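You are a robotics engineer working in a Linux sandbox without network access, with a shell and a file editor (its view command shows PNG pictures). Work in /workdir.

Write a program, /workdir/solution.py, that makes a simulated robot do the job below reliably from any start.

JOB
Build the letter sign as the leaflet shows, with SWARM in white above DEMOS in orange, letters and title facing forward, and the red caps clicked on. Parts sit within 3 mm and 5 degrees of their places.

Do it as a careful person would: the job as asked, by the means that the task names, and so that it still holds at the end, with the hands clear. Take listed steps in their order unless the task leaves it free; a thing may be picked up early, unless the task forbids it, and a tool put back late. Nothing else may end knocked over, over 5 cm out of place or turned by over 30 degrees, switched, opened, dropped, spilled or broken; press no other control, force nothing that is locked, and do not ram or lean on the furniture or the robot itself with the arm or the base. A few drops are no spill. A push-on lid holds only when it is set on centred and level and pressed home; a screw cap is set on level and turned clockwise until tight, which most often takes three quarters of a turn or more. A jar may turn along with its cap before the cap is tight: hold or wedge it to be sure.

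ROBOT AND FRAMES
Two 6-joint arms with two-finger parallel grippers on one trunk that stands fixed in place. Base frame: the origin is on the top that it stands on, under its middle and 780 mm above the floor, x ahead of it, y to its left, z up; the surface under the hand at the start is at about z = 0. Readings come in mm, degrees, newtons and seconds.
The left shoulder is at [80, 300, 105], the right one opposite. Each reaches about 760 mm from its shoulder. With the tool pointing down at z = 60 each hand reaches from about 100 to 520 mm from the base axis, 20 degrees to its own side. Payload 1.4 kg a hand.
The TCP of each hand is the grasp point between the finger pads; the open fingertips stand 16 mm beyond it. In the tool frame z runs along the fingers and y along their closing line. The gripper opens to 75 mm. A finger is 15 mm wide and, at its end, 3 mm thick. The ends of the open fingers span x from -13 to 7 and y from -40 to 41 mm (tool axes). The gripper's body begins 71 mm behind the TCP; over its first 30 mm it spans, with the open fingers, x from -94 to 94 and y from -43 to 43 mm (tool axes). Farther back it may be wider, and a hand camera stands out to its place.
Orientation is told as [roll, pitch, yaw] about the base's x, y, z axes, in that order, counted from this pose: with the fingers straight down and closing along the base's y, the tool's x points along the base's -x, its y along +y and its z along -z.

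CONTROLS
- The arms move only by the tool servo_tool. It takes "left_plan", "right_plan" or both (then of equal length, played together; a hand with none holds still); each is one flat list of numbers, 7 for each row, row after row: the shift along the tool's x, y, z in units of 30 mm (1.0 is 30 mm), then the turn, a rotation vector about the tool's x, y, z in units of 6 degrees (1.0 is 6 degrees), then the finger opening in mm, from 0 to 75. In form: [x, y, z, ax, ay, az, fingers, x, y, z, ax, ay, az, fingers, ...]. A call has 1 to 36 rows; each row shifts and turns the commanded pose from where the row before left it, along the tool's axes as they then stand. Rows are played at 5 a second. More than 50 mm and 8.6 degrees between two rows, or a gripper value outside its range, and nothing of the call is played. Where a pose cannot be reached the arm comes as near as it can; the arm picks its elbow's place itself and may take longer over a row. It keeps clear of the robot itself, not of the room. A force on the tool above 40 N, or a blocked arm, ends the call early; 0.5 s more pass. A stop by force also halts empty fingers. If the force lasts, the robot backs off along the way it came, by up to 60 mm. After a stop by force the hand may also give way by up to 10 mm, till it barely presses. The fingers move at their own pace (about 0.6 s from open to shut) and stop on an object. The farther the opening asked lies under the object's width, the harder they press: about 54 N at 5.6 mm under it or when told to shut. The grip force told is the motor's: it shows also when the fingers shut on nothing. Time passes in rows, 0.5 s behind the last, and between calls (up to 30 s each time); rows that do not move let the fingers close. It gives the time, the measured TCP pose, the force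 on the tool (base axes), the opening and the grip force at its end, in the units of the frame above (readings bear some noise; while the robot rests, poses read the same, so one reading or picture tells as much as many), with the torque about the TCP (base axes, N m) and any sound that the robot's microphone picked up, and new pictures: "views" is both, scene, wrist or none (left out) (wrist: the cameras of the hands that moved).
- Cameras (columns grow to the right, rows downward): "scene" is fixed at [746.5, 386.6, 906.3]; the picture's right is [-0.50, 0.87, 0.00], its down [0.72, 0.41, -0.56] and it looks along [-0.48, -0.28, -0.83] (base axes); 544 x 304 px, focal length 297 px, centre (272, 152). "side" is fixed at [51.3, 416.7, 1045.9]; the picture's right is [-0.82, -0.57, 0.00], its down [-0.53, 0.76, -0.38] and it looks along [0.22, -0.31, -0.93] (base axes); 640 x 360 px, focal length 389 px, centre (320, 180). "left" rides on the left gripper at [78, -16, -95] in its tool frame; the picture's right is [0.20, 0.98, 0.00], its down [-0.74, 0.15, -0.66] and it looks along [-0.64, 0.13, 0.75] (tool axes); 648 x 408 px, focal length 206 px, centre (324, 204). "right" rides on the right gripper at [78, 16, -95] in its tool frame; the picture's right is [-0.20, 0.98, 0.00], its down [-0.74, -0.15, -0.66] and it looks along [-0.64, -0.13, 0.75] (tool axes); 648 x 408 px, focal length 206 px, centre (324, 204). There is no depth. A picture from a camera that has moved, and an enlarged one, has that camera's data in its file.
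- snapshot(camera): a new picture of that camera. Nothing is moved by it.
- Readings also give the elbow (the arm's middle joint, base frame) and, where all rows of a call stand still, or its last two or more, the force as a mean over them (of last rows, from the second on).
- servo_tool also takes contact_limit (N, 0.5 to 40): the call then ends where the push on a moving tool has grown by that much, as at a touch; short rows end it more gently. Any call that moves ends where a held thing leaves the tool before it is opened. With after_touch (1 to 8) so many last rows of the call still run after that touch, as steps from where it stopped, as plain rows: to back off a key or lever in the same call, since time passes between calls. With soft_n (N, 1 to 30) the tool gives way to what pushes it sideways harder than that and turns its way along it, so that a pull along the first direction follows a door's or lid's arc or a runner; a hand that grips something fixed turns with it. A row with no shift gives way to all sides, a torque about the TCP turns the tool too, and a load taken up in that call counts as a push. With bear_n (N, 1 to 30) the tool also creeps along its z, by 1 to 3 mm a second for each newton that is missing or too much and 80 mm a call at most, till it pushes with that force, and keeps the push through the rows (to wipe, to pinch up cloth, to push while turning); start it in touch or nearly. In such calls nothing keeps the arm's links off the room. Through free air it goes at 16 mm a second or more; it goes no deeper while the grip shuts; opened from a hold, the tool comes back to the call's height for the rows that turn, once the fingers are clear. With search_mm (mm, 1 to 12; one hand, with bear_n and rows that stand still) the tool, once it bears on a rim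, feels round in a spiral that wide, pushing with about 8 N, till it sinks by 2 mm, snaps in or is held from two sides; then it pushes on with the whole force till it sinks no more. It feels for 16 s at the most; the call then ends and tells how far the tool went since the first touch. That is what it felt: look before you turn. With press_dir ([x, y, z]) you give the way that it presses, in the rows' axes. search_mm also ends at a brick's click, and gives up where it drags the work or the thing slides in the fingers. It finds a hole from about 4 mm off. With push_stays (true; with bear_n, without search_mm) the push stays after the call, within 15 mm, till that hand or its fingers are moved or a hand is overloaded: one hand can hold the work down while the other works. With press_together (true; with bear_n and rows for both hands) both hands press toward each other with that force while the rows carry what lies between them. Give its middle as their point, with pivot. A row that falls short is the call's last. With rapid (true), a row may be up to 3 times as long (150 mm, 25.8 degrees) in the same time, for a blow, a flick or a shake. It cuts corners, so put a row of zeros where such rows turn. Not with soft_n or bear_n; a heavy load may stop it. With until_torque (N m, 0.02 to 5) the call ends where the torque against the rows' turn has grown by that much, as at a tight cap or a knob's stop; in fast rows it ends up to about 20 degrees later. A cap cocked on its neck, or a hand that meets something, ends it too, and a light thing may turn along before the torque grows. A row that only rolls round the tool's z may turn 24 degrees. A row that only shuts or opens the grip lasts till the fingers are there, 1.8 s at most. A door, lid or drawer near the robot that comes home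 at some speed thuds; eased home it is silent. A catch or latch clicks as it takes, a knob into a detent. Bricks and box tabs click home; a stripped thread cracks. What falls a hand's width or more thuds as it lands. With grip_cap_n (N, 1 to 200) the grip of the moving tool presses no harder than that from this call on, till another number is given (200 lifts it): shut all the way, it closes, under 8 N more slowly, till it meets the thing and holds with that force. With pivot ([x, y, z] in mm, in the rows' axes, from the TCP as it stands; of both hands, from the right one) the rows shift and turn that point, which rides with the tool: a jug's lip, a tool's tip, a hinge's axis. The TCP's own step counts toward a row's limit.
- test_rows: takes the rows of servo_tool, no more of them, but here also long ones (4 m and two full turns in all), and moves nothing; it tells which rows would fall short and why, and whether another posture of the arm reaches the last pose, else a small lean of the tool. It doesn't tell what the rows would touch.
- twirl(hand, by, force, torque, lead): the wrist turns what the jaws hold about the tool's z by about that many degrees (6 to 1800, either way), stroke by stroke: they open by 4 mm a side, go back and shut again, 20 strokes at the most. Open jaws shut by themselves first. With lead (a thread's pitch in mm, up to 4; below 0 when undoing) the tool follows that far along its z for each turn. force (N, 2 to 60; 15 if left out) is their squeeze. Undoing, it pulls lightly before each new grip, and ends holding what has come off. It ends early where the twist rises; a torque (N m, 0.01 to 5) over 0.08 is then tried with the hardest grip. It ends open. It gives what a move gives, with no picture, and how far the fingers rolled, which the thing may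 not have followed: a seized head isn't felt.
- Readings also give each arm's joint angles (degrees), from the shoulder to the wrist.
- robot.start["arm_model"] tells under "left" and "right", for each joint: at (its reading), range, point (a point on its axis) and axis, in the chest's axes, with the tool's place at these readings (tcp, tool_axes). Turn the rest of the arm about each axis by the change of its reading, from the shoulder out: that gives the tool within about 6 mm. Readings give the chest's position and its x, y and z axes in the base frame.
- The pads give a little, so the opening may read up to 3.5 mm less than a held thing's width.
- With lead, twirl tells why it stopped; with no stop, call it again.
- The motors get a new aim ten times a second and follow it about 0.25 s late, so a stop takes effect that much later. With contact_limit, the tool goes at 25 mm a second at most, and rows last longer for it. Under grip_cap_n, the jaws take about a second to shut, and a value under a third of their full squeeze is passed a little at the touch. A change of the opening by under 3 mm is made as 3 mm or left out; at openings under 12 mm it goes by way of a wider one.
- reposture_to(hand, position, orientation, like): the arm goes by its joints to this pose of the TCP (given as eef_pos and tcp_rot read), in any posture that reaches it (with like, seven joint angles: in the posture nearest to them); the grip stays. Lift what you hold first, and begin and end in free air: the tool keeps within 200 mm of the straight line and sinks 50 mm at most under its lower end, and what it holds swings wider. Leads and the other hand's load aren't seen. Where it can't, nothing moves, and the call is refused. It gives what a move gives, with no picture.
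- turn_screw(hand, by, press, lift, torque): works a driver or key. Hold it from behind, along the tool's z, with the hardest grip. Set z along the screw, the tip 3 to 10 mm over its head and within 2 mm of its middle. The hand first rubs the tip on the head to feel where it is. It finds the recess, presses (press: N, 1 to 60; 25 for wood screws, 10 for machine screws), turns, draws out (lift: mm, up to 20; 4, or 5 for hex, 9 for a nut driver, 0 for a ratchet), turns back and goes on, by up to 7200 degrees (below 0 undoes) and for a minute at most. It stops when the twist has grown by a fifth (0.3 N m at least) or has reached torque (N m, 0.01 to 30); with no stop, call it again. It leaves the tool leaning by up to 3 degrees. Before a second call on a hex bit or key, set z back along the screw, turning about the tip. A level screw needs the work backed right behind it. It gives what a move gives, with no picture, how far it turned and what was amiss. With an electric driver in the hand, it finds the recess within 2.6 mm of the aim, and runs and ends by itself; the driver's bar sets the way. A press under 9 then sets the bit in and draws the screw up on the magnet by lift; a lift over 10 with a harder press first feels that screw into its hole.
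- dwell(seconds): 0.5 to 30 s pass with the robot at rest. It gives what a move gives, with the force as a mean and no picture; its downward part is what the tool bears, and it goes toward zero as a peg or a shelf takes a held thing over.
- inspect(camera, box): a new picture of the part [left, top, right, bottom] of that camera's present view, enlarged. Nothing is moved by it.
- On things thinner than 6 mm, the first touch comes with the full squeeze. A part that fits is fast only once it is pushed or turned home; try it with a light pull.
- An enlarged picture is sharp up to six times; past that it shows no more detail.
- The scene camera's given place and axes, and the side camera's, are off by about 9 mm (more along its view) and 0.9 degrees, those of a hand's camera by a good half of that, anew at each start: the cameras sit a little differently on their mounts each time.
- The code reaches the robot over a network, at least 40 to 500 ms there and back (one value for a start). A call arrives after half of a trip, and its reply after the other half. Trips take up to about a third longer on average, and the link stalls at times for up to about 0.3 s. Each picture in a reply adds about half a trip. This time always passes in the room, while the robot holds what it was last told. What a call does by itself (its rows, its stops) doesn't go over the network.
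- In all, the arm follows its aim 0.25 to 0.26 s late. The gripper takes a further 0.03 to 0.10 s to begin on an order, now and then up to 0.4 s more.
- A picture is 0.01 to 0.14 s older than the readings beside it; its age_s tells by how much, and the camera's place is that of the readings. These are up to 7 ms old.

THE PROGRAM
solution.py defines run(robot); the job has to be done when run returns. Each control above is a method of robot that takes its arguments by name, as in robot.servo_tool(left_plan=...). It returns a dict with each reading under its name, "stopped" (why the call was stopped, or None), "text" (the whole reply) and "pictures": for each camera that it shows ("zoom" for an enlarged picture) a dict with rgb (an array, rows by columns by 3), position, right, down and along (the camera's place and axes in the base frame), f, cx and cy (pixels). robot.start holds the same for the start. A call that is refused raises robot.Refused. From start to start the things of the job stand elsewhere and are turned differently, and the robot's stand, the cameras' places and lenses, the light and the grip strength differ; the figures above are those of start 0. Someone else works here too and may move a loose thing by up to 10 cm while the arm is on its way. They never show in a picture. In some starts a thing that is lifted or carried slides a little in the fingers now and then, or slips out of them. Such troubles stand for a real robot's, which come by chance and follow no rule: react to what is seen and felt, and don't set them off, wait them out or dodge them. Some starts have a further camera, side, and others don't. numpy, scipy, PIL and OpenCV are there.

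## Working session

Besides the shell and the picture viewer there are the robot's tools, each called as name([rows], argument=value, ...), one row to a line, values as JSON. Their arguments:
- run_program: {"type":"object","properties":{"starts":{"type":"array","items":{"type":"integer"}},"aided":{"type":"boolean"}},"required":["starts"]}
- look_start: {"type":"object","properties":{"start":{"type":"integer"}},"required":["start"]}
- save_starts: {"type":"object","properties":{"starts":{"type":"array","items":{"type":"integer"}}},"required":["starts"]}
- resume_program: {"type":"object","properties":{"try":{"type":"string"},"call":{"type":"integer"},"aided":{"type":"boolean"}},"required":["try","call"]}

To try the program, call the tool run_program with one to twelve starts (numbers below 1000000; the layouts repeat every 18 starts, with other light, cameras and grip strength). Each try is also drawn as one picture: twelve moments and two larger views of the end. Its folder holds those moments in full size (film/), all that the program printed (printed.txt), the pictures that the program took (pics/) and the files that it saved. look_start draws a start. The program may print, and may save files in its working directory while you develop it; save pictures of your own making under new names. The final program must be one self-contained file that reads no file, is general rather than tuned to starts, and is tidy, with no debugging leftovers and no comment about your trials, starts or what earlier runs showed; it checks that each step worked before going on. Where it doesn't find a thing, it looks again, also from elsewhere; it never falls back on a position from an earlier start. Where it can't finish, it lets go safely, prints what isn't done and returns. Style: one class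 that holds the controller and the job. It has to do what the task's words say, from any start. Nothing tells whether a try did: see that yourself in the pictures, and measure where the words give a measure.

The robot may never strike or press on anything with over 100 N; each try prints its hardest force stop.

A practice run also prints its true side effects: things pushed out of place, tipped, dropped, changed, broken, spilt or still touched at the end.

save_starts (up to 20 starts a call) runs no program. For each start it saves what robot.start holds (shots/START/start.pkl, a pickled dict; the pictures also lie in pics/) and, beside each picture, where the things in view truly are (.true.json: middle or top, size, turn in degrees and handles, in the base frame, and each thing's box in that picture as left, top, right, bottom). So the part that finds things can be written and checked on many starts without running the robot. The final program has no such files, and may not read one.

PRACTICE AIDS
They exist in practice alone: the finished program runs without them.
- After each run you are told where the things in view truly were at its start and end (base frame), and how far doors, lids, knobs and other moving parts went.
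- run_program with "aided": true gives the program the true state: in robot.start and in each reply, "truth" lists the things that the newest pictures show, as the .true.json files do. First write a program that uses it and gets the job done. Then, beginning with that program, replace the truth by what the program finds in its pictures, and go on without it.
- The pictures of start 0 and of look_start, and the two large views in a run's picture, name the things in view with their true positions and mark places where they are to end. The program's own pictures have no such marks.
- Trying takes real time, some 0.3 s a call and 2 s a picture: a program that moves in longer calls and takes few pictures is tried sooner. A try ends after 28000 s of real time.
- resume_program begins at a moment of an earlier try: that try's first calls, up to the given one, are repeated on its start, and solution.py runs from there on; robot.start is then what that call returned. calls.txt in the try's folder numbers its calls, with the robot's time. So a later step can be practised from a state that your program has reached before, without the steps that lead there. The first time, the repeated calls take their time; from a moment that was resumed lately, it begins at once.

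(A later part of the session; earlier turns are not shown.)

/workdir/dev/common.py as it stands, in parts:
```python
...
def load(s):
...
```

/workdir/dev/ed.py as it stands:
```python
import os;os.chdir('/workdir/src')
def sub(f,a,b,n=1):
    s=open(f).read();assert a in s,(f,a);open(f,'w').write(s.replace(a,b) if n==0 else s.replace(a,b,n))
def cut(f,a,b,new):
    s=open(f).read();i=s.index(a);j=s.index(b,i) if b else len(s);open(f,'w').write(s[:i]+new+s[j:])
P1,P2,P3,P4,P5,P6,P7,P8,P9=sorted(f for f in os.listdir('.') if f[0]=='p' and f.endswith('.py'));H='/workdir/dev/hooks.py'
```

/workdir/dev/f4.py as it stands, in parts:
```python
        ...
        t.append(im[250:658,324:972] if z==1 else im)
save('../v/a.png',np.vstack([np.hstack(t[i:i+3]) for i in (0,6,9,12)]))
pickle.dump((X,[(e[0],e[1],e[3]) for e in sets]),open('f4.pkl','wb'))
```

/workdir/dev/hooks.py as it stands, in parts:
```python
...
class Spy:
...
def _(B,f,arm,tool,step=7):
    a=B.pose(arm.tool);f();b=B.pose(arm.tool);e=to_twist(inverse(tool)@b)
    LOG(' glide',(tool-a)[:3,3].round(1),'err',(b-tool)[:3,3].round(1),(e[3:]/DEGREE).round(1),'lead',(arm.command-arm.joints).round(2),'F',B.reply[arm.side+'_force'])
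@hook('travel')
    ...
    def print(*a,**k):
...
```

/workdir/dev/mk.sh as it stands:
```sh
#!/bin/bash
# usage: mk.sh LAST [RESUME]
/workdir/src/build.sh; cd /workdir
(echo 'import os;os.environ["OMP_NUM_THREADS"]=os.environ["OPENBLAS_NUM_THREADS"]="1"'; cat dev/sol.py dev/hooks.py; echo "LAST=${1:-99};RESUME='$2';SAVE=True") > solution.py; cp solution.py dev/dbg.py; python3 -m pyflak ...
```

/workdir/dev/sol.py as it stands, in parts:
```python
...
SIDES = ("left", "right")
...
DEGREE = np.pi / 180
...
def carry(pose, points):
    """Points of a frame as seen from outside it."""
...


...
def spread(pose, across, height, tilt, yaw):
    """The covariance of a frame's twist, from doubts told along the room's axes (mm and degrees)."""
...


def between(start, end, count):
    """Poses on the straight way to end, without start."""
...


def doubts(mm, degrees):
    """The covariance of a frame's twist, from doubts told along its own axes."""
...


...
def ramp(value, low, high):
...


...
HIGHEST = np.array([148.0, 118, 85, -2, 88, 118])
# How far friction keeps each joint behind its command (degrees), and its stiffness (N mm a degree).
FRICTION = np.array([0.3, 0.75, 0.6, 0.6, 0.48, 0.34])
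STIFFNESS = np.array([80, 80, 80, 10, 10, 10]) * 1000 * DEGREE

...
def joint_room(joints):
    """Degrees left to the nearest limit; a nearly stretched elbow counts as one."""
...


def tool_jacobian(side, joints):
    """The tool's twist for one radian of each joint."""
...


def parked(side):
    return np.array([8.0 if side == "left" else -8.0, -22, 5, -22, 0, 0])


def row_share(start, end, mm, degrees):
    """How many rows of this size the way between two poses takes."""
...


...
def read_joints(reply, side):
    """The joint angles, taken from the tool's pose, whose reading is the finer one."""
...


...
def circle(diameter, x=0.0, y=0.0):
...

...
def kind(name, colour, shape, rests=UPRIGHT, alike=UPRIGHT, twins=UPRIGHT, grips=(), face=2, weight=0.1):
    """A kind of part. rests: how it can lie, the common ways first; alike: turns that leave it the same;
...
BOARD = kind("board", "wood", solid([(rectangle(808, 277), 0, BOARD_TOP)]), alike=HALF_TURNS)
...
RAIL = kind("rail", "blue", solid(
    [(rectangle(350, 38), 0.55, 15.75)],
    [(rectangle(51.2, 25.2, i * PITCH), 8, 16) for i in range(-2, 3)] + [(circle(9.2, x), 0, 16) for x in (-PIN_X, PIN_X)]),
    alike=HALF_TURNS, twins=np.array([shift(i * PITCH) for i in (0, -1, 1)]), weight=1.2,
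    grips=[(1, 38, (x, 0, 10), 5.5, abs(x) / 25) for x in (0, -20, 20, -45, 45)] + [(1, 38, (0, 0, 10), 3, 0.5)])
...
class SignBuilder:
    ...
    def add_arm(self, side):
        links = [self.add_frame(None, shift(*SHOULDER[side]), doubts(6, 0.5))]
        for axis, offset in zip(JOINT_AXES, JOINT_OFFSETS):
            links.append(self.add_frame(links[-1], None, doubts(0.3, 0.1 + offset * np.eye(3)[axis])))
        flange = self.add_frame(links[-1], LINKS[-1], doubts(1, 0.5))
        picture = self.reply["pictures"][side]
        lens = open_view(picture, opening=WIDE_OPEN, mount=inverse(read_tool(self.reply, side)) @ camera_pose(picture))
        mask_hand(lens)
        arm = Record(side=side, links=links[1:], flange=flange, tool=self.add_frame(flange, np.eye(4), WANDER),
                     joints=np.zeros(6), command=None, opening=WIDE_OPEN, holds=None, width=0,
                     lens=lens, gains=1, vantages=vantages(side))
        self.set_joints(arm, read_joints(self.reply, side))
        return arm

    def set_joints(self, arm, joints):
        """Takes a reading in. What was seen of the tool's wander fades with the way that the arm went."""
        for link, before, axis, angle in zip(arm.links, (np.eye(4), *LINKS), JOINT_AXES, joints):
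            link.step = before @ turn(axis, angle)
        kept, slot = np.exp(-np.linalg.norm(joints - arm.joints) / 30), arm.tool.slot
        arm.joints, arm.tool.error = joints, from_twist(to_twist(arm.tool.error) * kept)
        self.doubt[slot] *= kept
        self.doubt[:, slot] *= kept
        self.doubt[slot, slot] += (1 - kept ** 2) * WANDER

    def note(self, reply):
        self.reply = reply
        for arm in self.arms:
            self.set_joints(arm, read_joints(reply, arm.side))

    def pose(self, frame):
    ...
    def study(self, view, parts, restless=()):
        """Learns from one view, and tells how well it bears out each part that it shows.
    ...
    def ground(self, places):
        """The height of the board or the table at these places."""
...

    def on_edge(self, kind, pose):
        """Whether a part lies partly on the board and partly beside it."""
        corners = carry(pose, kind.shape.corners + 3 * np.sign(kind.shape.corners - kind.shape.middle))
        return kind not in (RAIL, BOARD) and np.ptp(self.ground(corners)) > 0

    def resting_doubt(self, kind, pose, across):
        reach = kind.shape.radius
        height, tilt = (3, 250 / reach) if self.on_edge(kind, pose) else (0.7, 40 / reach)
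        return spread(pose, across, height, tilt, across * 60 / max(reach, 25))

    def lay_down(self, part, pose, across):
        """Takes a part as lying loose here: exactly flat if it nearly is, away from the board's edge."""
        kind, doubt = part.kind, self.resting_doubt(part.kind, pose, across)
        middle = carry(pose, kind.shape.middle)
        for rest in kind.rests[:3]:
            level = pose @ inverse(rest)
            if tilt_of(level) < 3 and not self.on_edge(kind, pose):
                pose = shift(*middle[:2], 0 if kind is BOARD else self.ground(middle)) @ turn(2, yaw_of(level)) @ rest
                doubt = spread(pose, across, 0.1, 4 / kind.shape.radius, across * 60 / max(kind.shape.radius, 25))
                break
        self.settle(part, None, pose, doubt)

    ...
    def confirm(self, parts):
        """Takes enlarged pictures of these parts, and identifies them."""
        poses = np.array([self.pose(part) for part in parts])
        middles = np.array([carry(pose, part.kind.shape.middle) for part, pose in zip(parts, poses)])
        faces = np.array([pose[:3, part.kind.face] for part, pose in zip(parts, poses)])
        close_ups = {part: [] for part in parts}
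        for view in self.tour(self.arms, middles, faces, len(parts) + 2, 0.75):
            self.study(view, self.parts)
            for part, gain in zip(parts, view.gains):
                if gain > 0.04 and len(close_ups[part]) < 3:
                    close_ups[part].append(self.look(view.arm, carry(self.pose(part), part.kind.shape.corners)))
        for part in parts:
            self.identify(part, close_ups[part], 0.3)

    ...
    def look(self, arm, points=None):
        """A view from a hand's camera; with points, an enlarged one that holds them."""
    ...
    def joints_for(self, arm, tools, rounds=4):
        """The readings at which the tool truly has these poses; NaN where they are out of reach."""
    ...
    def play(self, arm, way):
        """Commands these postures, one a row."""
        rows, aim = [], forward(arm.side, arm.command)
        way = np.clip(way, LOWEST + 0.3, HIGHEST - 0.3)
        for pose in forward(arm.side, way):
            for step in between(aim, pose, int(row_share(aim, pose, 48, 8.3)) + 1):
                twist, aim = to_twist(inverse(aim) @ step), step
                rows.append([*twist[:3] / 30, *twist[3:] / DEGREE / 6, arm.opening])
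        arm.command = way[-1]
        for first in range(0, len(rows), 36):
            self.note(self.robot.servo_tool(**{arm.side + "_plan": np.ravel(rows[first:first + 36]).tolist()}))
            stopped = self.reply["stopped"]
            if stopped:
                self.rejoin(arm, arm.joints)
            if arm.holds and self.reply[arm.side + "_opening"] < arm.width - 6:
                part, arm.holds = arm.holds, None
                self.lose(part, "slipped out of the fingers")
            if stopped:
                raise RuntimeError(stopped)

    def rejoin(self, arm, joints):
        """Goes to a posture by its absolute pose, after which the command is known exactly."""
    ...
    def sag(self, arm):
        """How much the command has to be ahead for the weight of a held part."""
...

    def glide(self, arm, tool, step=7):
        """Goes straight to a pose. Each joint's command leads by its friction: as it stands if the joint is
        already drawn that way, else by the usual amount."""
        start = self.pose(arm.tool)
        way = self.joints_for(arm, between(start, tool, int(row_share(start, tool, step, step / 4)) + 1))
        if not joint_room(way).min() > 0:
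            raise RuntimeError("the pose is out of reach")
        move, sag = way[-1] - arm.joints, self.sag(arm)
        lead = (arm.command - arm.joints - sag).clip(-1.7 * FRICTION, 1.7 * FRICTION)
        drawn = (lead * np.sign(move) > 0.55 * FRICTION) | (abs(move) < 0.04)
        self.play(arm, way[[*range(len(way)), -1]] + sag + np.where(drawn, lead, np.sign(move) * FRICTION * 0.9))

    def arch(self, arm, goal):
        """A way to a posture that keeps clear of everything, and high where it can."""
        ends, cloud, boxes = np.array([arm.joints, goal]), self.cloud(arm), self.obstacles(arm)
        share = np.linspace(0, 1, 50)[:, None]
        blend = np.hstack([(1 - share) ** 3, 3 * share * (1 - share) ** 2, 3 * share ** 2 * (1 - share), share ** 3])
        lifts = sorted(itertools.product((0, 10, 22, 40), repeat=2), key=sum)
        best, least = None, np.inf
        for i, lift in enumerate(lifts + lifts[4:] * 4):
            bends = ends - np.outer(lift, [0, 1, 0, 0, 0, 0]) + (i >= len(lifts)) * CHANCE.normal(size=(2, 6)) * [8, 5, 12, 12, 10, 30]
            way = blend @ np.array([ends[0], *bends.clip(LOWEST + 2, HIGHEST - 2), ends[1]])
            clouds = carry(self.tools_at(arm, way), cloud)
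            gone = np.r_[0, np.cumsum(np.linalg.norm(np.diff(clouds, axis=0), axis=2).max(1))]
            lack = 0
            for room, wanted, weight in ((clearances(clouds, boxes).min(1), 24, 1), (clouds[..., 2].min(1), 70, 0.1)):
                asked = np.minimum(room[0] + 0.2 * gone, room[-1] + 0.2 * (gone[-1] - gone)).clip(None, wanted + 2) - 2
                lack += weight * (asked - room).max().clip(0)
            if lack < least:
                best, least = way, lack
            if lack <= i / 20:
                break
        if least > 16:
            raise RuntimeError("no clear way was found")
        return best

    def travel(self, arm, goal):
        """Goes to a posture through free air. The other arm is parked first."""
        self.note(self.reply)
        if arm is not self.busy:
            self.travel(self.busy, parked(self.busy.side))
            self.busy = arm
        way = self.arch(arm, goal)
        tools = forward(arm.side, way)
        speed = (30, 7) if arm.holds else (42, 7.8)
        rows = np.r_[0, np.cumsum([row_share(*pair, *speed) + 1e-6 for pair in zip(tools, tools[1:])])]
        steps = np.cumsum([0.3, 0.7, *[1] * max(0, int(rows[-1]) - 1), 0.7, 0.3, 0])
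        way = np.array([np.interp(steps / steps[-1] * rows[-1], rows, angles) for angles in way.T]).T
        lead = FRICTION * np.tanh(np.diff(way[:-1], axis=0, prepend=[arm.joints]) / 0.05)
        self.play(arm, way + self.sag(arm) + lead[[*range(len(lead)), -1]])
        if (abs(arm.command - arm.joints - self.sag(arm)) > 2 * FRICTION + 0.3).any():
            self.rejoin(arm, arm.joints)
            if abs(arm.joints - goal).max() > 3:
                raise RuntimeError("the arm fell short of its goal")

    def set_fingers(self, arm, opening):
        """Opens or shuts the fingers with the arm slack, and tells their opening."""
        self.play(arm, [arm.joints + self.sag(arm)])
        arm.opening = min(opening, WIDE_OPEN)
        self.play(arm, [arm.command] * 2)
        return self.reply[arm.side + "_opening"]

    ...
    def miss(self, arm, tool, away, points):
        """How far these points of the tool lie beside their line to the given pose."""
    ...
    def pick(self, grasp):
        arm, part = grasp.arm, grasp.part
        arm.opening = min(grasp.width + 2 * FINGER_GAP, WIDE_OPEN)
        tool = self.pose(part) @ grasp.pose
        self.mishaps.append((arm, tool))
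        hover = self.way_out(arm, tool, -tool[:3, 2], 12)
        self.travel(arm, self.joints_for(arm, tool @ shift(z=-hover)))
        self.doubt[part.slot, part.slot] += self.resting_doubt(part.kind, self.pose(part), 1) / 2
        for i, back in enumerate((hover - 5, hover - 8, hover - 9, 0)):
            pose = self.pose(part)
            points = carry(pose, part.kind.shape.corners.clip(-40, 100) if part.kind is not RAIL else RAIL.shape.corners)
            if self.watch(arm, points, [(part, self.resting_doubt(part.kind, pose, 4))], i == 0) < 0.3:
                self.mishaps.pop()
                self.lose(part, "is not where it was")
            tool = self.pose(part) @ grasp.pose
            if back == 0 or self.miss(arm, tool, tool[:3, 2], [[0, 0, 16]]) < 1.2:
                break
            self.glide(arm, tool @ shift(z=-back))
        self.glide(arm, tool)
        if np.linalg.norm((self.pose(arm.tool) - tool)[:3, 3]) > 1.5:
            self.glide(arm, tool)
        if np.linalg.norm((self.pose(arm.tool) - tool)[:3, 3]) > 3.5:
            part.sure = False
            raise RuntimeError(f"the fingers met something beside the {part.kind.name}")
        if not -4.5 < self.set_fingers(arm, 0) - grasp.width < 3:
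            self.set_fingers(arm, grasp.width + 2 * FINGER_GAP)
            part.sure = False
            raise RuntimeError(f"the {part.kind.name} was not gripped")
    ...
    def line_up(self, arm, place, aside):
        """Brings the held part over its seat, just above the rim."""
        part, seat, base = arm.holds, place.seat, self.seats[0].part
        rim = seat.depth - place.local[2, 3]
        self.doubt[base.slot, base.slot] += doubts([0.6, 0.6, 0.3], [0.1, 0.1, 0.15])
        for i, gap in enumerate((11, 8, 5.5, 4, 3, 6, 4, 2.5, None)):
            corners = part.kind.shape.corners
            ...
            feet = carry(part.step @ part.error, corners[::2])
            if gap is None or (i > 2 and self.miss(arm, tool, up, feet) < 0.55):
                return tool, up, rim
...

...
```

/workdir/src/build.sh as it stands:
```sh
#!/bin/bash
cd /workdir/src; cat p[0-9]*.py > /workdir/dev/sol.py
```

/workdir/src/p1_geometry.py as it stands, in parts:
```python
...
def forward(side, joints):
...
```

```bash
cd /workdir/dev; cat > x1a.py <<'E'
import pickle
from sol import *
np.set_printoptions(precision=2,suppress=True,linewidth=200)
for s in (3,7,22):
    D=pickle.load(open(f'../runs/016_start{s}/x1.pkl','rb'))
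    for side in SIDES:
        E=[e for e in D if e['side']==side][1:]
        if not E: continue
        print(s,side,len(E),'sup',np.mean([e['sup'] for e in E]).round(2),'q',E[0]['q'].round())
        for m in range(3):
            err=np.array([(e['q']-e['q0']-e['d']) for e in E if e['mode']==m]);sg=np.array([np.sign(e['d']) for e in E if e['mode']==m])
            co=np.array([np.linalg.lstsq(np.c_[np.ones(len(sg)),sg[:,j]],err[:,j],rcond=None)[0] for j in range(6)])
            res=err-co[:,0]-sg*co[:,1]
            print('  m',m,'bias',co[:,0],'over',co[:,1],'sd',res.std(0))
        # backlash regression
        H=np.zeros((12,12));g=np.zeros(12);R=[]
        for e in E:
            J=tool_jacobian(side,e['q'])*DEGREE;sg=np.sign(e['q']-e['q0'])
            A=np.c_[np.eye(6),-J*sg];W=np.linalg.inv(np.linalg.inv(e['info'])+doubts(0.1,0.05))
            H+=A.T@W@A;g+=A.T@W@e['tw'];R.append((A,e['tw']))
        x=np.linalg.solve(H,g);r=np.array([t-A@x for A,t in R]);t=np.array([t for A,t in R]);k=np.r_[1,1,1,[1/DEGREE]*3]
        print('  backlash half',x[6:],'raw sd',t.std(0)*k,'res sd',r.std(0)*k)
E
python3 x1a.py; grep -h CREEP ../runs/016*/log.txt | head
```

```text
3 left 53 sup 0.63 q [-26.   9.  16. -25.  -1.  43.]
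  m 0 bias [ 0.05 -0.05  0.22 -0.06  0.08 -0.09] over [-0.04  0.04  0.08  0.08 -0.01  0.05] sd [0.11 0.15 0.15 0.17 0.12 0.11]
  m 1 bias [-0.01 -0.03  0.27 -0.05  0.09 -0.06] over [ 0.   -0.04  0.12 -0.03 -0.03  0.01] sd [0.13 0.18 0.22 0.2  0.14 0.15]
  m 2 bias [ 0.01 -0.06  0.28 -0.07  0.12 -0.05] over [ 0.09  0.05  0.11 -0.02 -0.06  0.03] sd [0.12 0.09 0.18 0.17 0.15 0.13]
  backlash half [0.13 0.03 0.02 0.09 0.07 0.02] raw sd [0.75 0.62 0.25 0.13 0.1  0.16] res sd [0.4  0.31 0.21 0.08 0.05 0.09]
3 right 53 sup 0.55 q [ 39.  28.  -8. -20.   2. -64.]
  m 0 bias [ 0.01 -0.06  0.29 -0.06  0.04 -0.05] over [ 0.02 -0.14  0.13  0.12 -0.03 -0.  ] sd [0.11 0.15 0.28 0.18 0.16 0.08]
  m 1 bias [-0.01  0.04  0.29 -0.    0.07  0.02] over [ 0.05 -0.11  0.16  0.1  -0.14 -0.01] sd [0.09 0.18 0.18 0.15 0.11 0.12]
  m 2 bias [-0.04 -0.02  0.32 -0.06  0.1   0.03] over [ 0.08 -0.11  0.16  0.15 -0.11  0.01] sd [0.1  0.15 0.17 0.13 0.17 0.18]
  backlash half [0.16 0.06 0.01 0.08 0.09 0.03] raw sd [1.08 0.56 0.42 0.11 0.09 0.15] res sd [0.33 0.32 0.21 0.06 0.06 0.05]
7 left 53 sup 0.63 q [-23.  12.  13. -20.  -3.  43.]
  m 0 bias [ 0.09  0.07  0.12 -0.08 -0.02 -0.15] over [-0.    0.08  0.06  0.16 -0.01 -0.02] sd [0.12 0.14 0.26 0.19 0.14 0.17]
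  m 1 bias [ 0.04  0.18  0.01 -0.06  0.04 -0.1 ] over [ 0.    0.06  0.09  0.05 -0.05 -0.03] sd [0.15 0.17 0.16 0.14 0.12 0.18]
  m 2 bias [ 0.07  0.11  0.08  0.03 -0.01 -0.16] over [ 0.05  0.07  0.13  0.16 -0.02 -0.08] sd [0.13 0.13 0.18 0.14 0.11 0.1 ]
  backlash half [0.16 0.02 0.02 0.08 0.09 0.02] raw sd [0.74 0.59 0.19 0.12 0.09 0.17] res sd [0.22 0.2  0.15 0.06 0.06 0.05]
7 right 53 sup 0.64 q [ 40.  27.  -8. -19.   3. -57.]
  m 0 bias [-0.1  -0.01  0.29 -0.17 -0.02  0.08] over [ 0.   -0.12  0.11  0.2   0.    0.05] sd [0.13 0.16 0.27 0.19 0.14 0.13]
  m 1 bias [-0.18  0.06  0.36 -0.1   0.01  0.14] over [-0.   -0.16  0.1   0.1  -0.09  0.06] sd [0.08 0.2  0.22 0.21 0.12 0.16]
  m 2 bias [-0.17 -0.03  0.28 -0.08  0.08  0.19] over [ 0.07 -0.1   0.25  0.18  0.01  0.07] sd [0.1  0.17 0.23 0.27 0.13 0.16]
  backlash half [0.17 0.05 0.01 0.09 0.07 0.03] raw sd [1.12 0.64 0.48 0.12 0.1  0.16] res sd [0.38 0.27 0.35 0.06 0.07 0.05]
22 left 53 sup 0.67 q [-13.   3.  24. -21.  -1.  31.]
  m 0 bias [ 0.12  0.18  0.14 -0.12 -0.03 -0.21] over [-0.03  0.11  0.08 -0.07  0.01 -0.01] sd [0.2  0.15 0.2  0.24 0.14 0.22]
  m 1 bias [ 0.19  0.21  0.22 -0.33 -0.14 -0.25] over [ 0.12  0.11  0.12  0.04  0.02 -0.09] sd [0.16 0.15 0.22 0.15 0.13 0.18]
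  m 2 bias [ 0.19  0.2   0.2  -0.22 -0.06 -0.29] over [ 0.08  0.12  0.08 -0.02 -0.    0.02] sd [0.15 0.14 0.15 0.2  0.11 0.22]
  backlash half [0.12 0.   0.02 0.1  0.08 0.03] raw sd [0.57 0.54 0.26 0.12 0.11 0.16] res sd [0.27 0.25 0.23 0.06 0.07 0.08]
22 right 53 sup 0.54 q [ 51.  35. -20. -16.  -0. -74.]
  m 0 bias [ 0.02  0.18 -0.06  0.03 -0.08 -0.03] over [-0.02 -0.22  0.16  0.26  0.06  0.01] sd [0.11 0.16 0.37 0.25 0.1  0.12]
  m 1 bias [-0.01  0.15  0.02  0.07 -0.06 -0.05] over [ 0.01 -0.28  0.34  0.23  0.02  0.  ] sd [0.11 0.22 0.41 0.23 0.11 0.14]
  m 2 bias [ 0.02  0.23  0.02 -0.02 -0.03 -0.02] over [ 0.05 -0.18  0.21  0.22  0.04 -0.01] sd [0.1  0.16 0.24 0.24 0.11 0.12]
  backlash half [0.16 0.05 0.02 0.06 0.07 0.03] raw sd [1.26 0.65 0.49 0.12 0.1  0.17] res sd [0.4  0.56 0.3  0.1  0.06 0.05]
[6 6s]   CREEP 0.72
[52 93s]   CREEP 0.73
[86 123s]   CREEP 0.71
[98 134s]   CREEP 0.81
[102 138s]   CREEP 0.85
[118 151s]   CREEP 1.15
[136 167s]   CREEP 0.71
[148 177s]   CREEP 0.78
[45 93s]   CREEP 0.74
[73 121s]   CREEP 0.75
```

```bash
cd /workdir/dev; cat > x1b.py <<'E'
import pickle
from sol import *
np.set_printoptions(precision=3,suppress=True,linewidth=200)
k=np.r_[1,1,1,[1/DEGREE]*3]
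sets=[]
for s in (3,7,22):
    D=pickle.load(open(f'../runs/016_start{s}/x1.pkl','rb'))
    for side in SIDES: sets.append([e for e in D if e['side']==side])
def run(feat,name):
    rows=[]
    for n,E in enumerate(sets):
        st={}
        for i,e in enumerate(E):
            f=feat(e,st)
            if i<2 or e['sup']<0.5: continue
            J=tool_jacobian(e['side'],e['q'])*DEGREE
            A=np.zeros((6,36));A[:,6*n:6*n+6]=np.eye(6);A=np.c_[A,np.hstack([-J*x for x in f])]
            rows.append((A,np.linalg.inv(np.linalg.inv(e['info'])+doubts(0.1,0.05)),e['tw']))
    w=np.ones(len(rows))
    for it in range(4):
        H=sum(c*A.T@W@A for c,(A,W,t) in zip(w,rows));g=sum(c*A.T@W@t for c,(A,W,t) in zip(w,rows));x=np.linalg.solve(H,g)
        chi=np.array([(t-A@x)@W@(t-A@x) for A,W,t in rows]);w=1/(1+chi/20)
    r=np.array([t-A@x for A,W,t in rows]);print(name,x[36:].reshape(-1,6),'\n   chi',np.median(chi).round(2),'mad',np.median(abs(r),0)*1.48*k,len(rows))
sg=lambda e:np.sign(e['q']-e['q0'])
run(lambda e,st:[sg(e)],'sign')
run(lambda e,st:[(e['end']-e['q'])],'lead')
run(lambda e,st:[sg(e),(e['end']-e['q'])],'both')
def play(b):
    def f(e,st):
        st['l']=np.clip(st.get('l',e['q0']),e['q']-b,e['q']+b);return [(e['q']-st['l'])/b]
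    return f
for b in (0.03,0.08,0.15,0.2,0.3): run(play(b),f'play {b}')
run(lambda e,st:play(.15)(e,st)+[(e['end']-e['q'])],'play+lead')
E
python3 x1b.py
```

```text
sign [[0.159 0.041 0.017 0.086 0.079 0.029]] 
   chi 14.47 mad [0.276 0.307 0.24  0.071 0.063 0.052] 312
lead [[0.537 0.056 0.035 0.16  0.207 0.105]] 
   chi 20.78 mad [0.41  0.34  0.206 0.083 0.072 0.078] 312
both [[0.129 0.016 0.014 0.081 0.04  0.017]
 [0.121 0.036 0.003 0.01  0.093 0.04 ]] 
   chi 14.03 mad [0.282 0.282 0.212 0.071 0.056 0.047] 312
play 0.03 [[0.159 0.042 0.017 0.086 0.081 0.029]] 
   chi 14.33 mad [0.265 0.295 0.233 0.071 0.062 0.051] 312
play 0.08 [[0.159 0.041 0.015 0.089 0.083 0.031]] 
   chi 13.62 mad [0.264 0.276 0.244 0.066 0.06  0.049] 312
play 0.15 [[0.163 0.037 0.014 0.093 0.087 0.033]] 
   chi 12.74 mad [0.258 0.266 0.254 0.064 0.058 0.047] 312
play 0.2 [[0.17  0.035 0.015 0.094 0.091 0.033]] 
   chi 14.89 mad [0.277 0.267 0.255 0.065 0.056 0.047] 312
play 0.3 [[0.175 0.034 0.015 0.097 0.092 0.033]] 
   chi 21.05 mad [0.357 0.329 0.284 0.07  0.061 0.061] 312
play+lead [[0.147 0.001 0.009 0.073 0.076 0.03 ]
 [0.067 0.055 0.01  0.041 0.023 0.011]] 
   chi 12.24 mad [0.255 0.251 0.206 0.067 0.054 0.047] 312
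```

```bash
cd /workdir/dev; cat > x1c.py <<'E'
import pickle
from sol import *
np.set_printoptions(precision=2,suppress=True,linewidth=200)
sets=[]
for s in (3,7,22):
    D=pickle.load(open(f'../runs/016_start{s}/x1.pkl','rb'))
    for side in SIDES: sets.append([e for e in D if e['side']==side])
R=[];S=[];M=[];Q=[]
for E in sets:
    L=np.array([e['end']-e['q'] for e in E]);s=np.array([np.sign(e['d']) for e in E]);mv=np.array([e['q']-e['q0'] for e in E])
    co=np.array([np.linalg.lstsq(np.c_[np.ones(len(s)),s[:,j]],L[:,j],rcond=None)[0] for j in range(6)])
    print(E[0]['q'].round(),'bias',co[:,0],'f',co[:,1])
    R.append(L-co[:,0]-s*co[:,1]);S.append(s);M.append(np.array([e['d'] for e in E]));Q.append(np.array([e['q'] for e in E]))
print('sd',np.vstack(R).std(0))
for name,sel in (('same',1),('rev',-1)):
    out=[]
    for j in range(6):
        a=np.concatenate([np.c_[r[1:,j],r[:-1,j]][s[1:,j]*s[:-1,j]==sel] for r,s in zip(R,S)]);out.append(np.corrcoef(a.T)[0,1])
    print(name,np.array(out))
# dependence on size of the move and on other joints
R_,S_,M_=map(np.vstack,(R,S,M))
print('size',np.array([np.polyfit(abs(M_[:,j]),R_[:,j]*S_[:,j],1)[0] for j in range(6)]))
print(np.linalg.lstsq(S_,R_,rcond=None)[0].T)
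print(np.corrcoef(R_.T))
import matplotlib;matplotlib.use('Agg');import matplotlib.pyplot as P
f,ax=P.subplots(3,6,figsize=(15,7))
for i,n in enumerate((0,3,5)):
    for j in range(6): ax[i,j].scatter(Q[n][:,j],R[n][:,j],c=S[n][:,j],cmap='bwr',s=9)
f.tight_layout();f.savefig('../v/a.png',dpi=70)
E
python3 x1c.py
```

```text
[-26.  10.  16. -25.  -1.  43.] bias [-0.01  0.04 -0.25  0.06 -0.1   0.06] f [0.24 0.66 0.45 0.53 0.47 0.28]
[ 40.  27.  -9. -20.   2. -63.] bias [ 0.01  0.01 -0.29  0.05 -0.07  0.  ] f [0.22 0.81 0.4  0.41 0.53 0.3 ]
[-23.  13.  12. -20.  -3.  43.] bias [-0.06 -0.12 -0.07  0.03  0.    0.13] f [0.25 0.6  0.45 0.42 0.45 0.35]
[ 40.  27.  -9. -20.   3. -56.] bias [ 0.15 -0.01 -0.3   0.12 -0.02 -0.14] f [0.24 0.8  0.38 0.38 0.45 0.25]
[-12.   3.  24. -21.  -2.  31.] bias [-0.16 -0.2  -0.18  0.23  0.07  0.24] f [0.22 0.56 0.46 0.54 0.43 0.33]
[ 51.  35. -21. -16.  -1. -74.] bias [-0.01 -0.19  0.   -0.02  0.06  0.03] f [0.26 0.89 0.3  0.29 0.39 0.31]
sd [0.13 0.17 0.24 0.2  0.14 0.16]
same [0.25 0.09 0.21 0.06 0.18 0.12]
rev [0.26 0.22 0.31 0.23 0.09 0.19]
size [0.17 0.26 0.15 0.32 0.18 0.21]
[[ 0.   -0.01  0.01 -0.01 -0.02 -0.01]
 [-0.   -0.    0.02 -0.01 -0.01 -0.03]
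 [ 0.02 -0.01  0.   -0.    0.01 -0.03]
 [-0.   -0.01 -0.01 -0.    0.01  0.03]
 [ 0.    0.01 -0.01  0.   -0.   -0.01]
 [-0.01  0.   -0.02  0.02 -0.01  0.  ]]
[[ 1.    0.14 -0.03 -0.04 -0.31 -0.44]
 [ 0.14  1.   -0.5   0.28 -0.06 -0.16]
 [-0.03 -0.5   1.   -0.59  0.08  0.02]
 [-0.04  0.28 -0.59  1.    0.03  0.04]
 [-0.31 -0.06  0.08  0.03  1.    0.23]
 [-0.44 -0.16  0.02  0.04  0.23  1.  ]]Traceback (most recent call last):
  File "/workdir/dev/x1c.py", line 25, in <module>
    import matplotlib;matplotlib.use('Agg');import matplotlib.pyplot as P
    ^^^^^^^^^^^^^^^^^
ModuleNotFoundError: No module named 'matplotlib'
```

```bash
cd /workdir/dev; sed -i '/^import matplotlib/,$d' x1c.py; cat >> x1c.py <<'E'
for E,r in zip(sets,R):
    X=np.array([np.kron(np.eye(2),forward(e['side'],e['q'])[:3,:3])@tool_jacobian(e['side'],e['q'])@(x*DEGREE) for e,x in zip(E,r)]);X[:,3:]/=DEGREE
    ind=np.array([np.kron(np.eye(2),forward(e['side'],e['q'])[:3,:3])@tool_jacobian(e['side'],e['q'])@(r[np.random.randint(len(r),size=6),np.arange(6)]*DEGREE) for e in E*10]);ind[:,3:]/=DEGREE
    print('cart',X.std(0),'indep',ind.std(0),'lag1',np.array([np.corrcoef(X[1:,j],X[:-1,j])[0,1] for j in range(6)]))
print(X[:24,:3].T)
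E
python3 x1c.py | tail -12
```

```text
 [-0.04  0.28 -0.59  1.    0.03  0.04]
 [-0.31 -0.06  0.08  0.03  1.    0.23]
 [-0.44 -0.16  0.02  0.04  0.23  1.  ]]
cart [0.83 0.65 0.68 0.15 0.21 0.15] indep [1.22 0.88 0.97 0.19 0.28 0.19] lag1 [-0.1   0.14  0.1  -0.13 -0.2   0.21]
cart [0.87 0.75 0.97 0.17 0.22 0.13] indep [1.02 0.9  1.26 0.21 0.25 0.17] lag1 [0.16 0.2  0.04 0.2  0.09 0.04]
cart [0.87 0.69 0.72 0.14 0.19 0.15] indep [1.25 0.83 0.99 0.17 0.29 0.2 ] lag1 [-0.04  0.3   0.12  0.08 -0.05 -0.1 ]
cart [0.75 0.83 1.08 0.21 0.19 0.15] indep [1.27 1.12 1.49 0.26 0.29 0.2 ] lag1 [ 0.2   0.17  0.05 -0.18 -0.14 -0.15]
cart [0.86 0.75 0.72 0.15 0.2  0.18] indep [1.39 0.83 0.87 0.15 0.32 0.29] lag1 [ 0.04  0.35  0.15  0.16 -0.19  0.18]
cart [0.95 0.97 1.44 0.17 0.19 0.16] indep [1.3  1.52 2.01 0.38 0.3  0.17] lag1 [ 0.19  0.29  0.17  0.11  0.14 -0.11]
[[ 0.5   0.5   0.77  0.77  1.21 -0.13 -1.53 -0.85 -2.38  0.19  0.42 -1.57 -0.8  -1.24 -0.82  0.3  -0.72  1.46 -1.76 -1.32 -0.08  0.34  0.35  1.53]
 [-0.07  1.05 -0.45 -0.59  0.4   0.23 -1.69 -0.99 -0.1   0.7   2.16  0.19  0.66  1.88 -0.65 -0.53 -0.07 -0.35 -0.66 -0.65 -0.12 -0.46 -0.46 -1.31]
 [-1.38  0.51 -0.62 -0.99  0.41  1.55  0.72  0.82 -2.25  0.06  0.46 -0.3  -0.82 -1.71  1.12  0.    0.69  3.08  0.19 -0.87  0.42 -0.03  2.45  1.75]]
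```

```bash
cd /workdir/dev; python3 - <<'E'
from ed import *
cut(P1,'# How far friction keeps','STIFFNESS =','''# The play of each joint's gear, to either side (degrees), and its stiffness (N mm a degree).
PLAY = np.array([0.16, 0.04, 0.015, 0.09, 0.085, 0.03])
''')
sub(P1,'''def parked(side):''','''def dead_band(joints):
    """How far friction and play keep each moving joint behind its command."""
    return PLAY + [0.24, 0.55 + 0.0095 * max(joints[1], 0), 0.45, 0.45, 0.45, 0.3]


def parked(side):''')
sub(P5,'''command=None, opening''','''command=None, bias=np.zeros(6), opening''')
sub(P5,'''        kept, slot = np.exp(-np.linalg.norm(joints - arm.joints) / 30), arm.tool.slot
''','''        gone = np.linalg.norm(joints - arm.joints)
        kept, slot = np.exp(-gone / 30 - 0.1 * min(gone, 1)), arm.tool.slot
''')
sub(P5,'''        self.reply = reply
        for arm in self.arms:
            self.set_joints(arm, read_joints(reply, arm.side))
''','''        """Takes a reply in. A link stays where it is while its motor turns within the play."""
        self.reply = reply
        for arm in self.arms:
            motors = read_joints(reply, arm.side)
            arm.links_at = arm.links_at.clip(motors - PLAY, motors + PLAY)
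            self.set_joints(arm, arm.links_at)
''')
sub(P5,'joints=np.zeros(6), command','joints=np.zeros(6), links_at=read_joints(self.reply, side), command')
sub(P5,'self.set_joints(arm, read_joints(self.reply, side))','self.set_joints(arm, arm.links_at)')
cut(P6,'    def on_edge','    def resting_doubt','''    def on_edge(self, kind, pose):
        """Whether a part may lean on the board's edge: it reaches over the board, but its middle hardly does."""
        corners = carry(pose, kind.shape.corners + 3 * np.sign(kind.shape.corners - kind.shape.middle))
        support = carry(pose, kind.shape.middle)[:2] + circle(max(8, kind.shape.radius / 4))
        return kind not in (RAIL, BOARD) and self.ground(corners).max() > self.ground(support).min()

''')
sub(P6,'''                    close_ups[part].append(self.look(view.arm, carry(self.pose(part), part.kind.shape.corners)))
''','''                    close_ups[part].append(self.look(view.arm, carry(self.pose(part), part.kind.shape.corners)))
                    self.study(close_ups[part][-1], self.parts)
''')
cut(P7,'    def glide','    def arch','''    def follow(self, arm, way, directions):
        """Goes along these postures, with each joint's command ahead by its dead band."""
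        self.play(arm, way + self.sag(arm) + arm.bias + directions * dead_band(way[-1]))
        surplus = (way[-1] - arm.joints) * (abs(np.atleast_2d(directions)[-1]) > 0.9)
        if abs(surplus).max() < 1:
            arm.bias = (arm.bias + 0.12 * surplus).clip(-0.4, 0.4)

    def glide(self, arm, tool, step=7):
        """Goes straight to a pose."""
        start = self.pose(arm.tool)
        way = self.joints_for(arm, between(start, tool, int(row_share(start, tool, step, step / 4)) + 1))
        if not joint_room(way).min() > 0:
            raise RuntimeError("the pose is out of reach")
        move = way[-1] - arm.joints
        self.follow(arm, way[[*range(len(way)), -1]], np.sign(move) * ramp(abs(move), 0.02, 0.12))

''')
cut(P7,'        lead = FRICTION * np.tanh','            self.rejoin(arm, arm.joints)\n            if abs','''        directions = np.tanh(np.diff(way[:-1], axis=0, prepend=[arm.joints]) / 0.05)
        self.follow(arm, way, directions[[*range(len(directions)), -1]])
        arm.links_at = read_joints(self.reply, arm.side) - PLAY * directions[-1]
        self.note(self.reply)
        if abs(arm.joints - goal).max() > 1.5:
''')
sub(P7,'''        self.play(arm, [arm.joints + self.sag(arm)])
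        arm.opening = min''','''        self.play(arm, [arm.joints + self.sag(arm) + arm.bias])
        arm.opening = min''')
sub(P9,"self.play(arm, [arm.joints + self.sag(arm)])\n        arm.holds = None","self.play(arm, [arm.joints + self.sag(arm) + arm.bias])\n        arm.holds = None")
sub(P9,'''        self.doubt[part.slot, part.slot] += self.resting_doubt(part.kind, self.pose(part), 1) / 2
''','''        self.doubt[part.slot, part.slot] += self.sliding_doubt(part, 0.7)
''')
sub(P9,'[(part, self.resting_doubt(part.kind, pose, 4))], i == 0)','[(part, self.sliding_doubt(part, 4))], i == 0)')
sub(P9,'''[[0, 0, 16]]) < 1.2:''','''[[0, 0, 16]]) < 1.8:''')
sub(P9,'''        if np.linalg.norm((self.pose(arm.tool) - tool)[:3, 3]) > 1.5:''','''        if np.linalg.norm((self.pose(arm.tool) - tool)[:3, 3]) > 2.2:''')
sub(P6,'''    def lay_down(''','''    def sliding_doubt(self, part, across):
        reach = max(part.kind.shape.radius, 25)
        return spread(self.pose(part), across, 0.2, 10 / reach, across * 60 / reach)

    def lay_down(''')
sub(P9,'for i, gap in enumerate((11, 8, 5.5, 4, 3, 6, 4, 2.5, None)):','for i, gap in enumerate((8, 4.5, 3, 5, 3, None)):')
sub(P9,'(i > 2 and self.miss(arm, tool, up, feet) < 0.55)','(i > 1 and self.miss(arm, tool, up, feet) < 1)')
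sub(H,"'lead',(arm.command-arm.joints).round(2)","'q',(arm.joints-B.joints_for(arm,tool)).round(1)")
E
./mk.sh 99; grep -n FRICTION sol.py; cd ..
```

```text
(no output)
```

run_program(starts=[3,7,4], aided=true)

```text
start 3: the program ran to its end; ended at 2075 s after 1767 calls; force stops 1, the hardest at 40 N; side effects: sign cap is still touched; picture: runs/017_start3/film.png
truly, at the start (base frame, mm): sign base middle [281.0, 82.0, 28.0], turned -90.0 degrees; title block middle [214.0, -131.0, 20.0], turned 25.0 degrees; letter rail middle [394.0, 82.0, 14.0], turned -90.0 degrees; letter rail middle [463.0, 82.0, 14.0], turned -90.0 degrees; square riser middle [457.0, -168.0, 55.0], turned -90.0 degrees; square riser middle [457.0, -243.0, 55.0], turned -90.0 degrees; sign letter s middle [254.0, -193.0, 32.0], turned -170.0 degrees; sign letter w middle [317.0, 412.0, 32.0], turned -90.0 degrees; sign letter a middle [340.0, -218.0, 32.0], turned -134.0 degrees; sign letter r middle [252.0, 327.0, 32.0], turned -90.0 degrees; sign letter m middle [382.0, 412.0, 32.0], turned -90.0 degrees; sign letter d middle [317.0, 327.0, 32.0], turned -90.0 degrees; sign letter e middle [252.0, -253.0, 32.0], turned -90.0 degrees; sign letter m middle [217.0, 401.0, 32.0], turned -137.0 degrees; sign letter o middle [401.0, -245.0, 32.0], turned -97.0 degrees; sign letter s middle [382.0, 327.0, 32.0], turned -90.0 degrees
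truly, at the end (base frame, mm): sign base middle [246.0, 53.0, 28.0], turned -102.0 degrees; title block middle [199.0, 62.0, 32.0], turned -102.0 degrees; letter rail middle [283.0, 44.0, 90.0], turned -102.0 degrees; letter rail middle [228.0, 56.0, 30.0], turned -102.0 degrees; square riser middle [316.0, 202.0, 61.0], turned 78.0 degrees; square riser middle [250.0, -113.0, 61.0], turned -12.0 degrees; sign letter s middle [255.0, -194.0, 32.0], turned -170.0 degrees; sign letter w middle [318.0, 411.0, 32.0], turned -90.0 degrees; sign letter a middle [341.0, -219.0, 32.0], turned -134.0 degrees; sign letter r middle [253.0, 326.0, 32.0], turned -90.0 degrees; sign letter m middle [383.0, 411.0, 32.0], turned -90.0 degrees; sign letter d middle [318.0, 326.0, 32.0], turned -90.0 degrees; sign letter e middle [253.0, -254.0, 32.0], turned -90.0 degrees; sign letter m middle [218.0, 400.0, 32.0], turned -137.0 degrees; sign letter o middle [402.0, -246.0, 32.0], turned -97.0 degrees; sign letter s middle [383.0, 326.0, 32.0], turned -90.0 degrees
title: the title does not sit right
lower left cap: the lower left cap does not go in
lower left cap: the arm fell short of its goal
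lower left cap: stopped in row 14 (left hand): the force on the tool passed its limit at 40 N (the readings ar
lower left cap: the lower left cap does not go in
lower left cap: the lower left cap does not go in
lower left cap: the lower left cap does not go in
lower left cap: the lower left cap does not go in
lower left cap: the lower left cap does not go in
lower left cap: the lower left cap does not go in
lower left cap: the lower left cap does not go in
lower left cap: the lower left cap does not go in
lower left cap: the lower left cap does not go in
lower left cap: the lower left cap does not go in
lower left cap: the fingers met something beside the cap
lower left cap: no clear way was found
lower left cap: the lower left cap does not go in
lower left cap: the lower left cap does not go in
lower left cap: the lower left cap does not go in
lower left cap: the lower left cap does not go in
lower left cap: the lower left cap does not go in
the lower left cap could not be mounted
Not done: lower left cap, upper left cap, lower right cap, upper right cap, white S, white W, white A, white R

start 7: the program ran to its end; ended at 2354 s after 2215 calls; force stops 0; side effects: sign cap is still touched; picture: runs/017_start7/film.png
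truly, at the start (base frame, mm): sign base middle [281.0, 82.0, 28.0], turned -90.0 degrees; title block middle [440.0, -204.0, 20.0], turned 7.0 degrees; letter rail middle [394.0, 82.0, 14.0], turned -90.0 degrees; letter rail middle [463.0, 82.0, 14.0], turned -90.0 degrees; square riser middle [457.0, -168.0, 55.0], turned -90.0 degrees; square riser middle [457.0, -243.0, 55.0], turned -90.0 degrees; sign letter s middle [367.0, -159.0, 32.0], turned -163.0 degrees; sign letter w middle [317.0, 412.0, 32.0], turned -90.0 degrees; sign letter a middle [309.0, -237.0, 32.0], turned 145.0 degrees; sign letter r middle [253.0, 313.0, 32.0], turned 32.0 degrees; sign letter m middle [375.0, 393.0, 32.0], turned -68.0 degrees; sign letter d middle [317.0, 327.0, 32.0], turned -90.0 degrees; sign letter e middle [232.0, -242.0, 32.0], turned 116.0 degrees; sign letter m middle [226.0, 377.0, 32.0], turned 35.0 degrees; sign letter o middle [390.0, -254.0, 32.0], turned 167.0 degrees; sign letter s middle [382.0, 327.0, 32.0], turned -90.0 degrees
truly, at the end (base frame, mm): sign base middle [255.0, 73.0, 28.0], turned -88.0 degrees; title block middle [206.0, 70.0, 26.0], turned -88.0 degrees; letter rail middle [292.0, 80.0, 62.0], turned -87.0 degrees; letter rail middle [236.0, 71.0, 30.0], turned -88.0 degrees; square riser middle [299.0, -82.0, 62.0], turned 92.0 degrees; square riser middle [297.0, 311.0, 18.0], turned 162.0 degrees; sign letter s middle [367.0, -160.0, 32.0], turned -163.0 degrees; sign letter w middle [317.0, 411.0, 32.0], turned -90.0 degrees; sign letter a middle [310.0, -238.0, 32.0], turned 145.0 degrees; sign letter r middle [250.0, 311.0, 32.0], turned 30.0 degrees; sign letter m middle [375.0, 392.0, 32.0], turned -68.0 degrees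; sign letter d middle [349.0, 345.0, 32.0], turned -17.0 degrees; sign letter e middle [233.0, -243.0, 32.0], turned 116.0 degrees; sign letter m middle [226.0, 376.0, 32.0], turned 35.0 degrees; sign letter o middle [391.0, -255.0, 32.0], turned 167.0 degrees; sign letter s middle [388.0, 326.0, 32.0], turned -101.0 degrees
title: the fingers met something beside the title
title: the fingers met something beside the title
title: the fingers met something beside the title
title: the fingers met something beside the title
title: the fingers met something beside the title
lower left cap: the lower left cap does not go in
lower left cap: the arm fell short of its goal
lower left cap: the lower left cap does not go in
lower left cap: the lower left cap does not go in
lower left cap: the lower left cap does not go in
lower left cap: the lower left cap does not go in
lower left cap: the lower left cap does not go in
lower left cap: the lower left cap does not go in
lower left cap: the lower left cap does not go in
lower left cap: the lower left cap does not go in
lower left cap: the lower left cap does not go in
lower left cap: the lower left cap does not go in
lower left cap: the lower left cap does not go in
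lower left cap: the lower left cap does not go in
lower left cap: the lower left cap does not go in
lower left cap: the lower left cap does not go in
lower left cap: the lower left cap does not go in
lower left cap: the lower left cap does not go in
lower left cap: the pose is out of reach
lower left cap: the lower left cap does not go in
lower left cap: the lower left cap does not go in
the lower left cap could not be mounted
Not done: lower left cap, upper left cap, lower right cap, upper right cap, white S, white W, white A, white R

start 4: the program ran to its end; ended at 1570 s after 1323 calls; force stops 1, the hardest at 66 N; side effects: sign riser is still touched; picture: runs/017_start4/film.png
truly, at the start (base frame, mm): sign base middle [252.0, 154.0, 28.0], turned -96.0 degrees; title block middle [372.0, -177.0, 20.0], turned 178.0 degrees; letter rail middle [394.0, 132.0, 14.0], turned -90.0 degrees; letter rail middle [463.0, 132.0, 14.0], turned -90.0 degrees; square riser middle [457.0, -118.0, 55.0], turned -90.0 degrees; square riser middle [457.0, -193.0, 55.0], turned -90.0 degrees; sign letter s middle [297.0, -133.0, 32.0], turned -86.0 degrees; sign letter w middle [317.0, 462.0, 32.0], turned -90.0 degrees; sign letter a middle [382.0, -118.0, 32.0], turned -90.0 degrees; sign letter r middle [252.0, 377.0, 32.0], turned -90.0 degrees; sign letter m middle [383.0, 450.0, 32.0], turned -45.0 degrees; sign letter d middle [301.0, 381.0, 32.0], turned -72.0 degrees; sign letter e middle [231.0, -104.0, 32.0], turned 133.0 degrees; sign letter m middle [227.0, 463.0, 32.0], turned -157.0 degrees; sign letter o middle [317.0, -198.0, 32.0], turned -90.0 degrees; sign letter s middle [382.0, 377.0, 32.0], turned -90.0 degrees
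truly, at the end (base frame, mm): sign base middle [195.0, 130.0, 26.0], turned -172.0 degrees; title block middle [188.0, 179.0, 23.0], turned -172.0 degrees; letter rail middle [211.0, 14.0, 49.0], turned 176.0 degrees; letter rail middle [193.0, 148.0, 28.0], turned 8.0 degrees; square riser middle [47.0, 47.0, 51.0], turned -85.0 degrees; square riser middle [159.0, 87.0, 31.0], turned -180.0 degrees; sign letter s middle [298.0, -131.0, 32.0], turned -86.0 degrees; sign letter w middle [326.0, 520.0, 32.0], turned -122.0 degrees; sign letter a middle [383.0, -116.0, 32.0], turned -90.0 degrees; sign letter r middle [236.0, 586.0, 26.0], turned -79.0 degrees; sign letter m middle [385.0, 452.0, 32.0], turned -45.0 degrees; sign letter d middle [266.0, 579.0, 26.0], turned -90.0 degrees; sign letter e middle [232.0, -102.0, 32.0], turned 133.0 degrees; sign letter m middle [201.0, 577.0, 12.0], turned -174.0 degrees; sign letter o middle [318.0, -196.0, 32.0], turned -90.0 degrees; sign letter s middle [384.0, 379.0, 32.0], turned -90.0 degrees
right riser: the right riser does not sit right
lower left cap: the lower left cap does not go in
lower left cap: the arm fell short of its goal
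lower left cap: the arm fell short of its goal
lower left cap: the arm fell short of its goal
lower left cap: stopped in row 22 (left hand): the force on the tool passed its limit at 66 N (the readings ar
lower left cap: the arm fell short of its goal
lower left cap: something is under the cap
lower left cap: the cap is not where it was
lower left cap: the lower left cap does not go in
lower left cap: the lower left cap does not go in
lower left cap: the lower left cap does not go in
lower left cap: the cap slipped out of the fingers
lower left cap: the lower left cap does not go in
lower left cap: the lower left cap does not go in
lower left cap: the lower left cap does not go in
lower left cap: the lower left cap does not go in
lower left cap: the lower left cap does not go in
lower left cap: the lower left cap does not go in
lower left cap: the cap slipped out of the fingers
lower left cap: the cap is not where it was
the lower left cap could not be mounted
Not done: lower left cap, upper left cap, lower right cap, upper right cap, white S, white W, white A, white R
```

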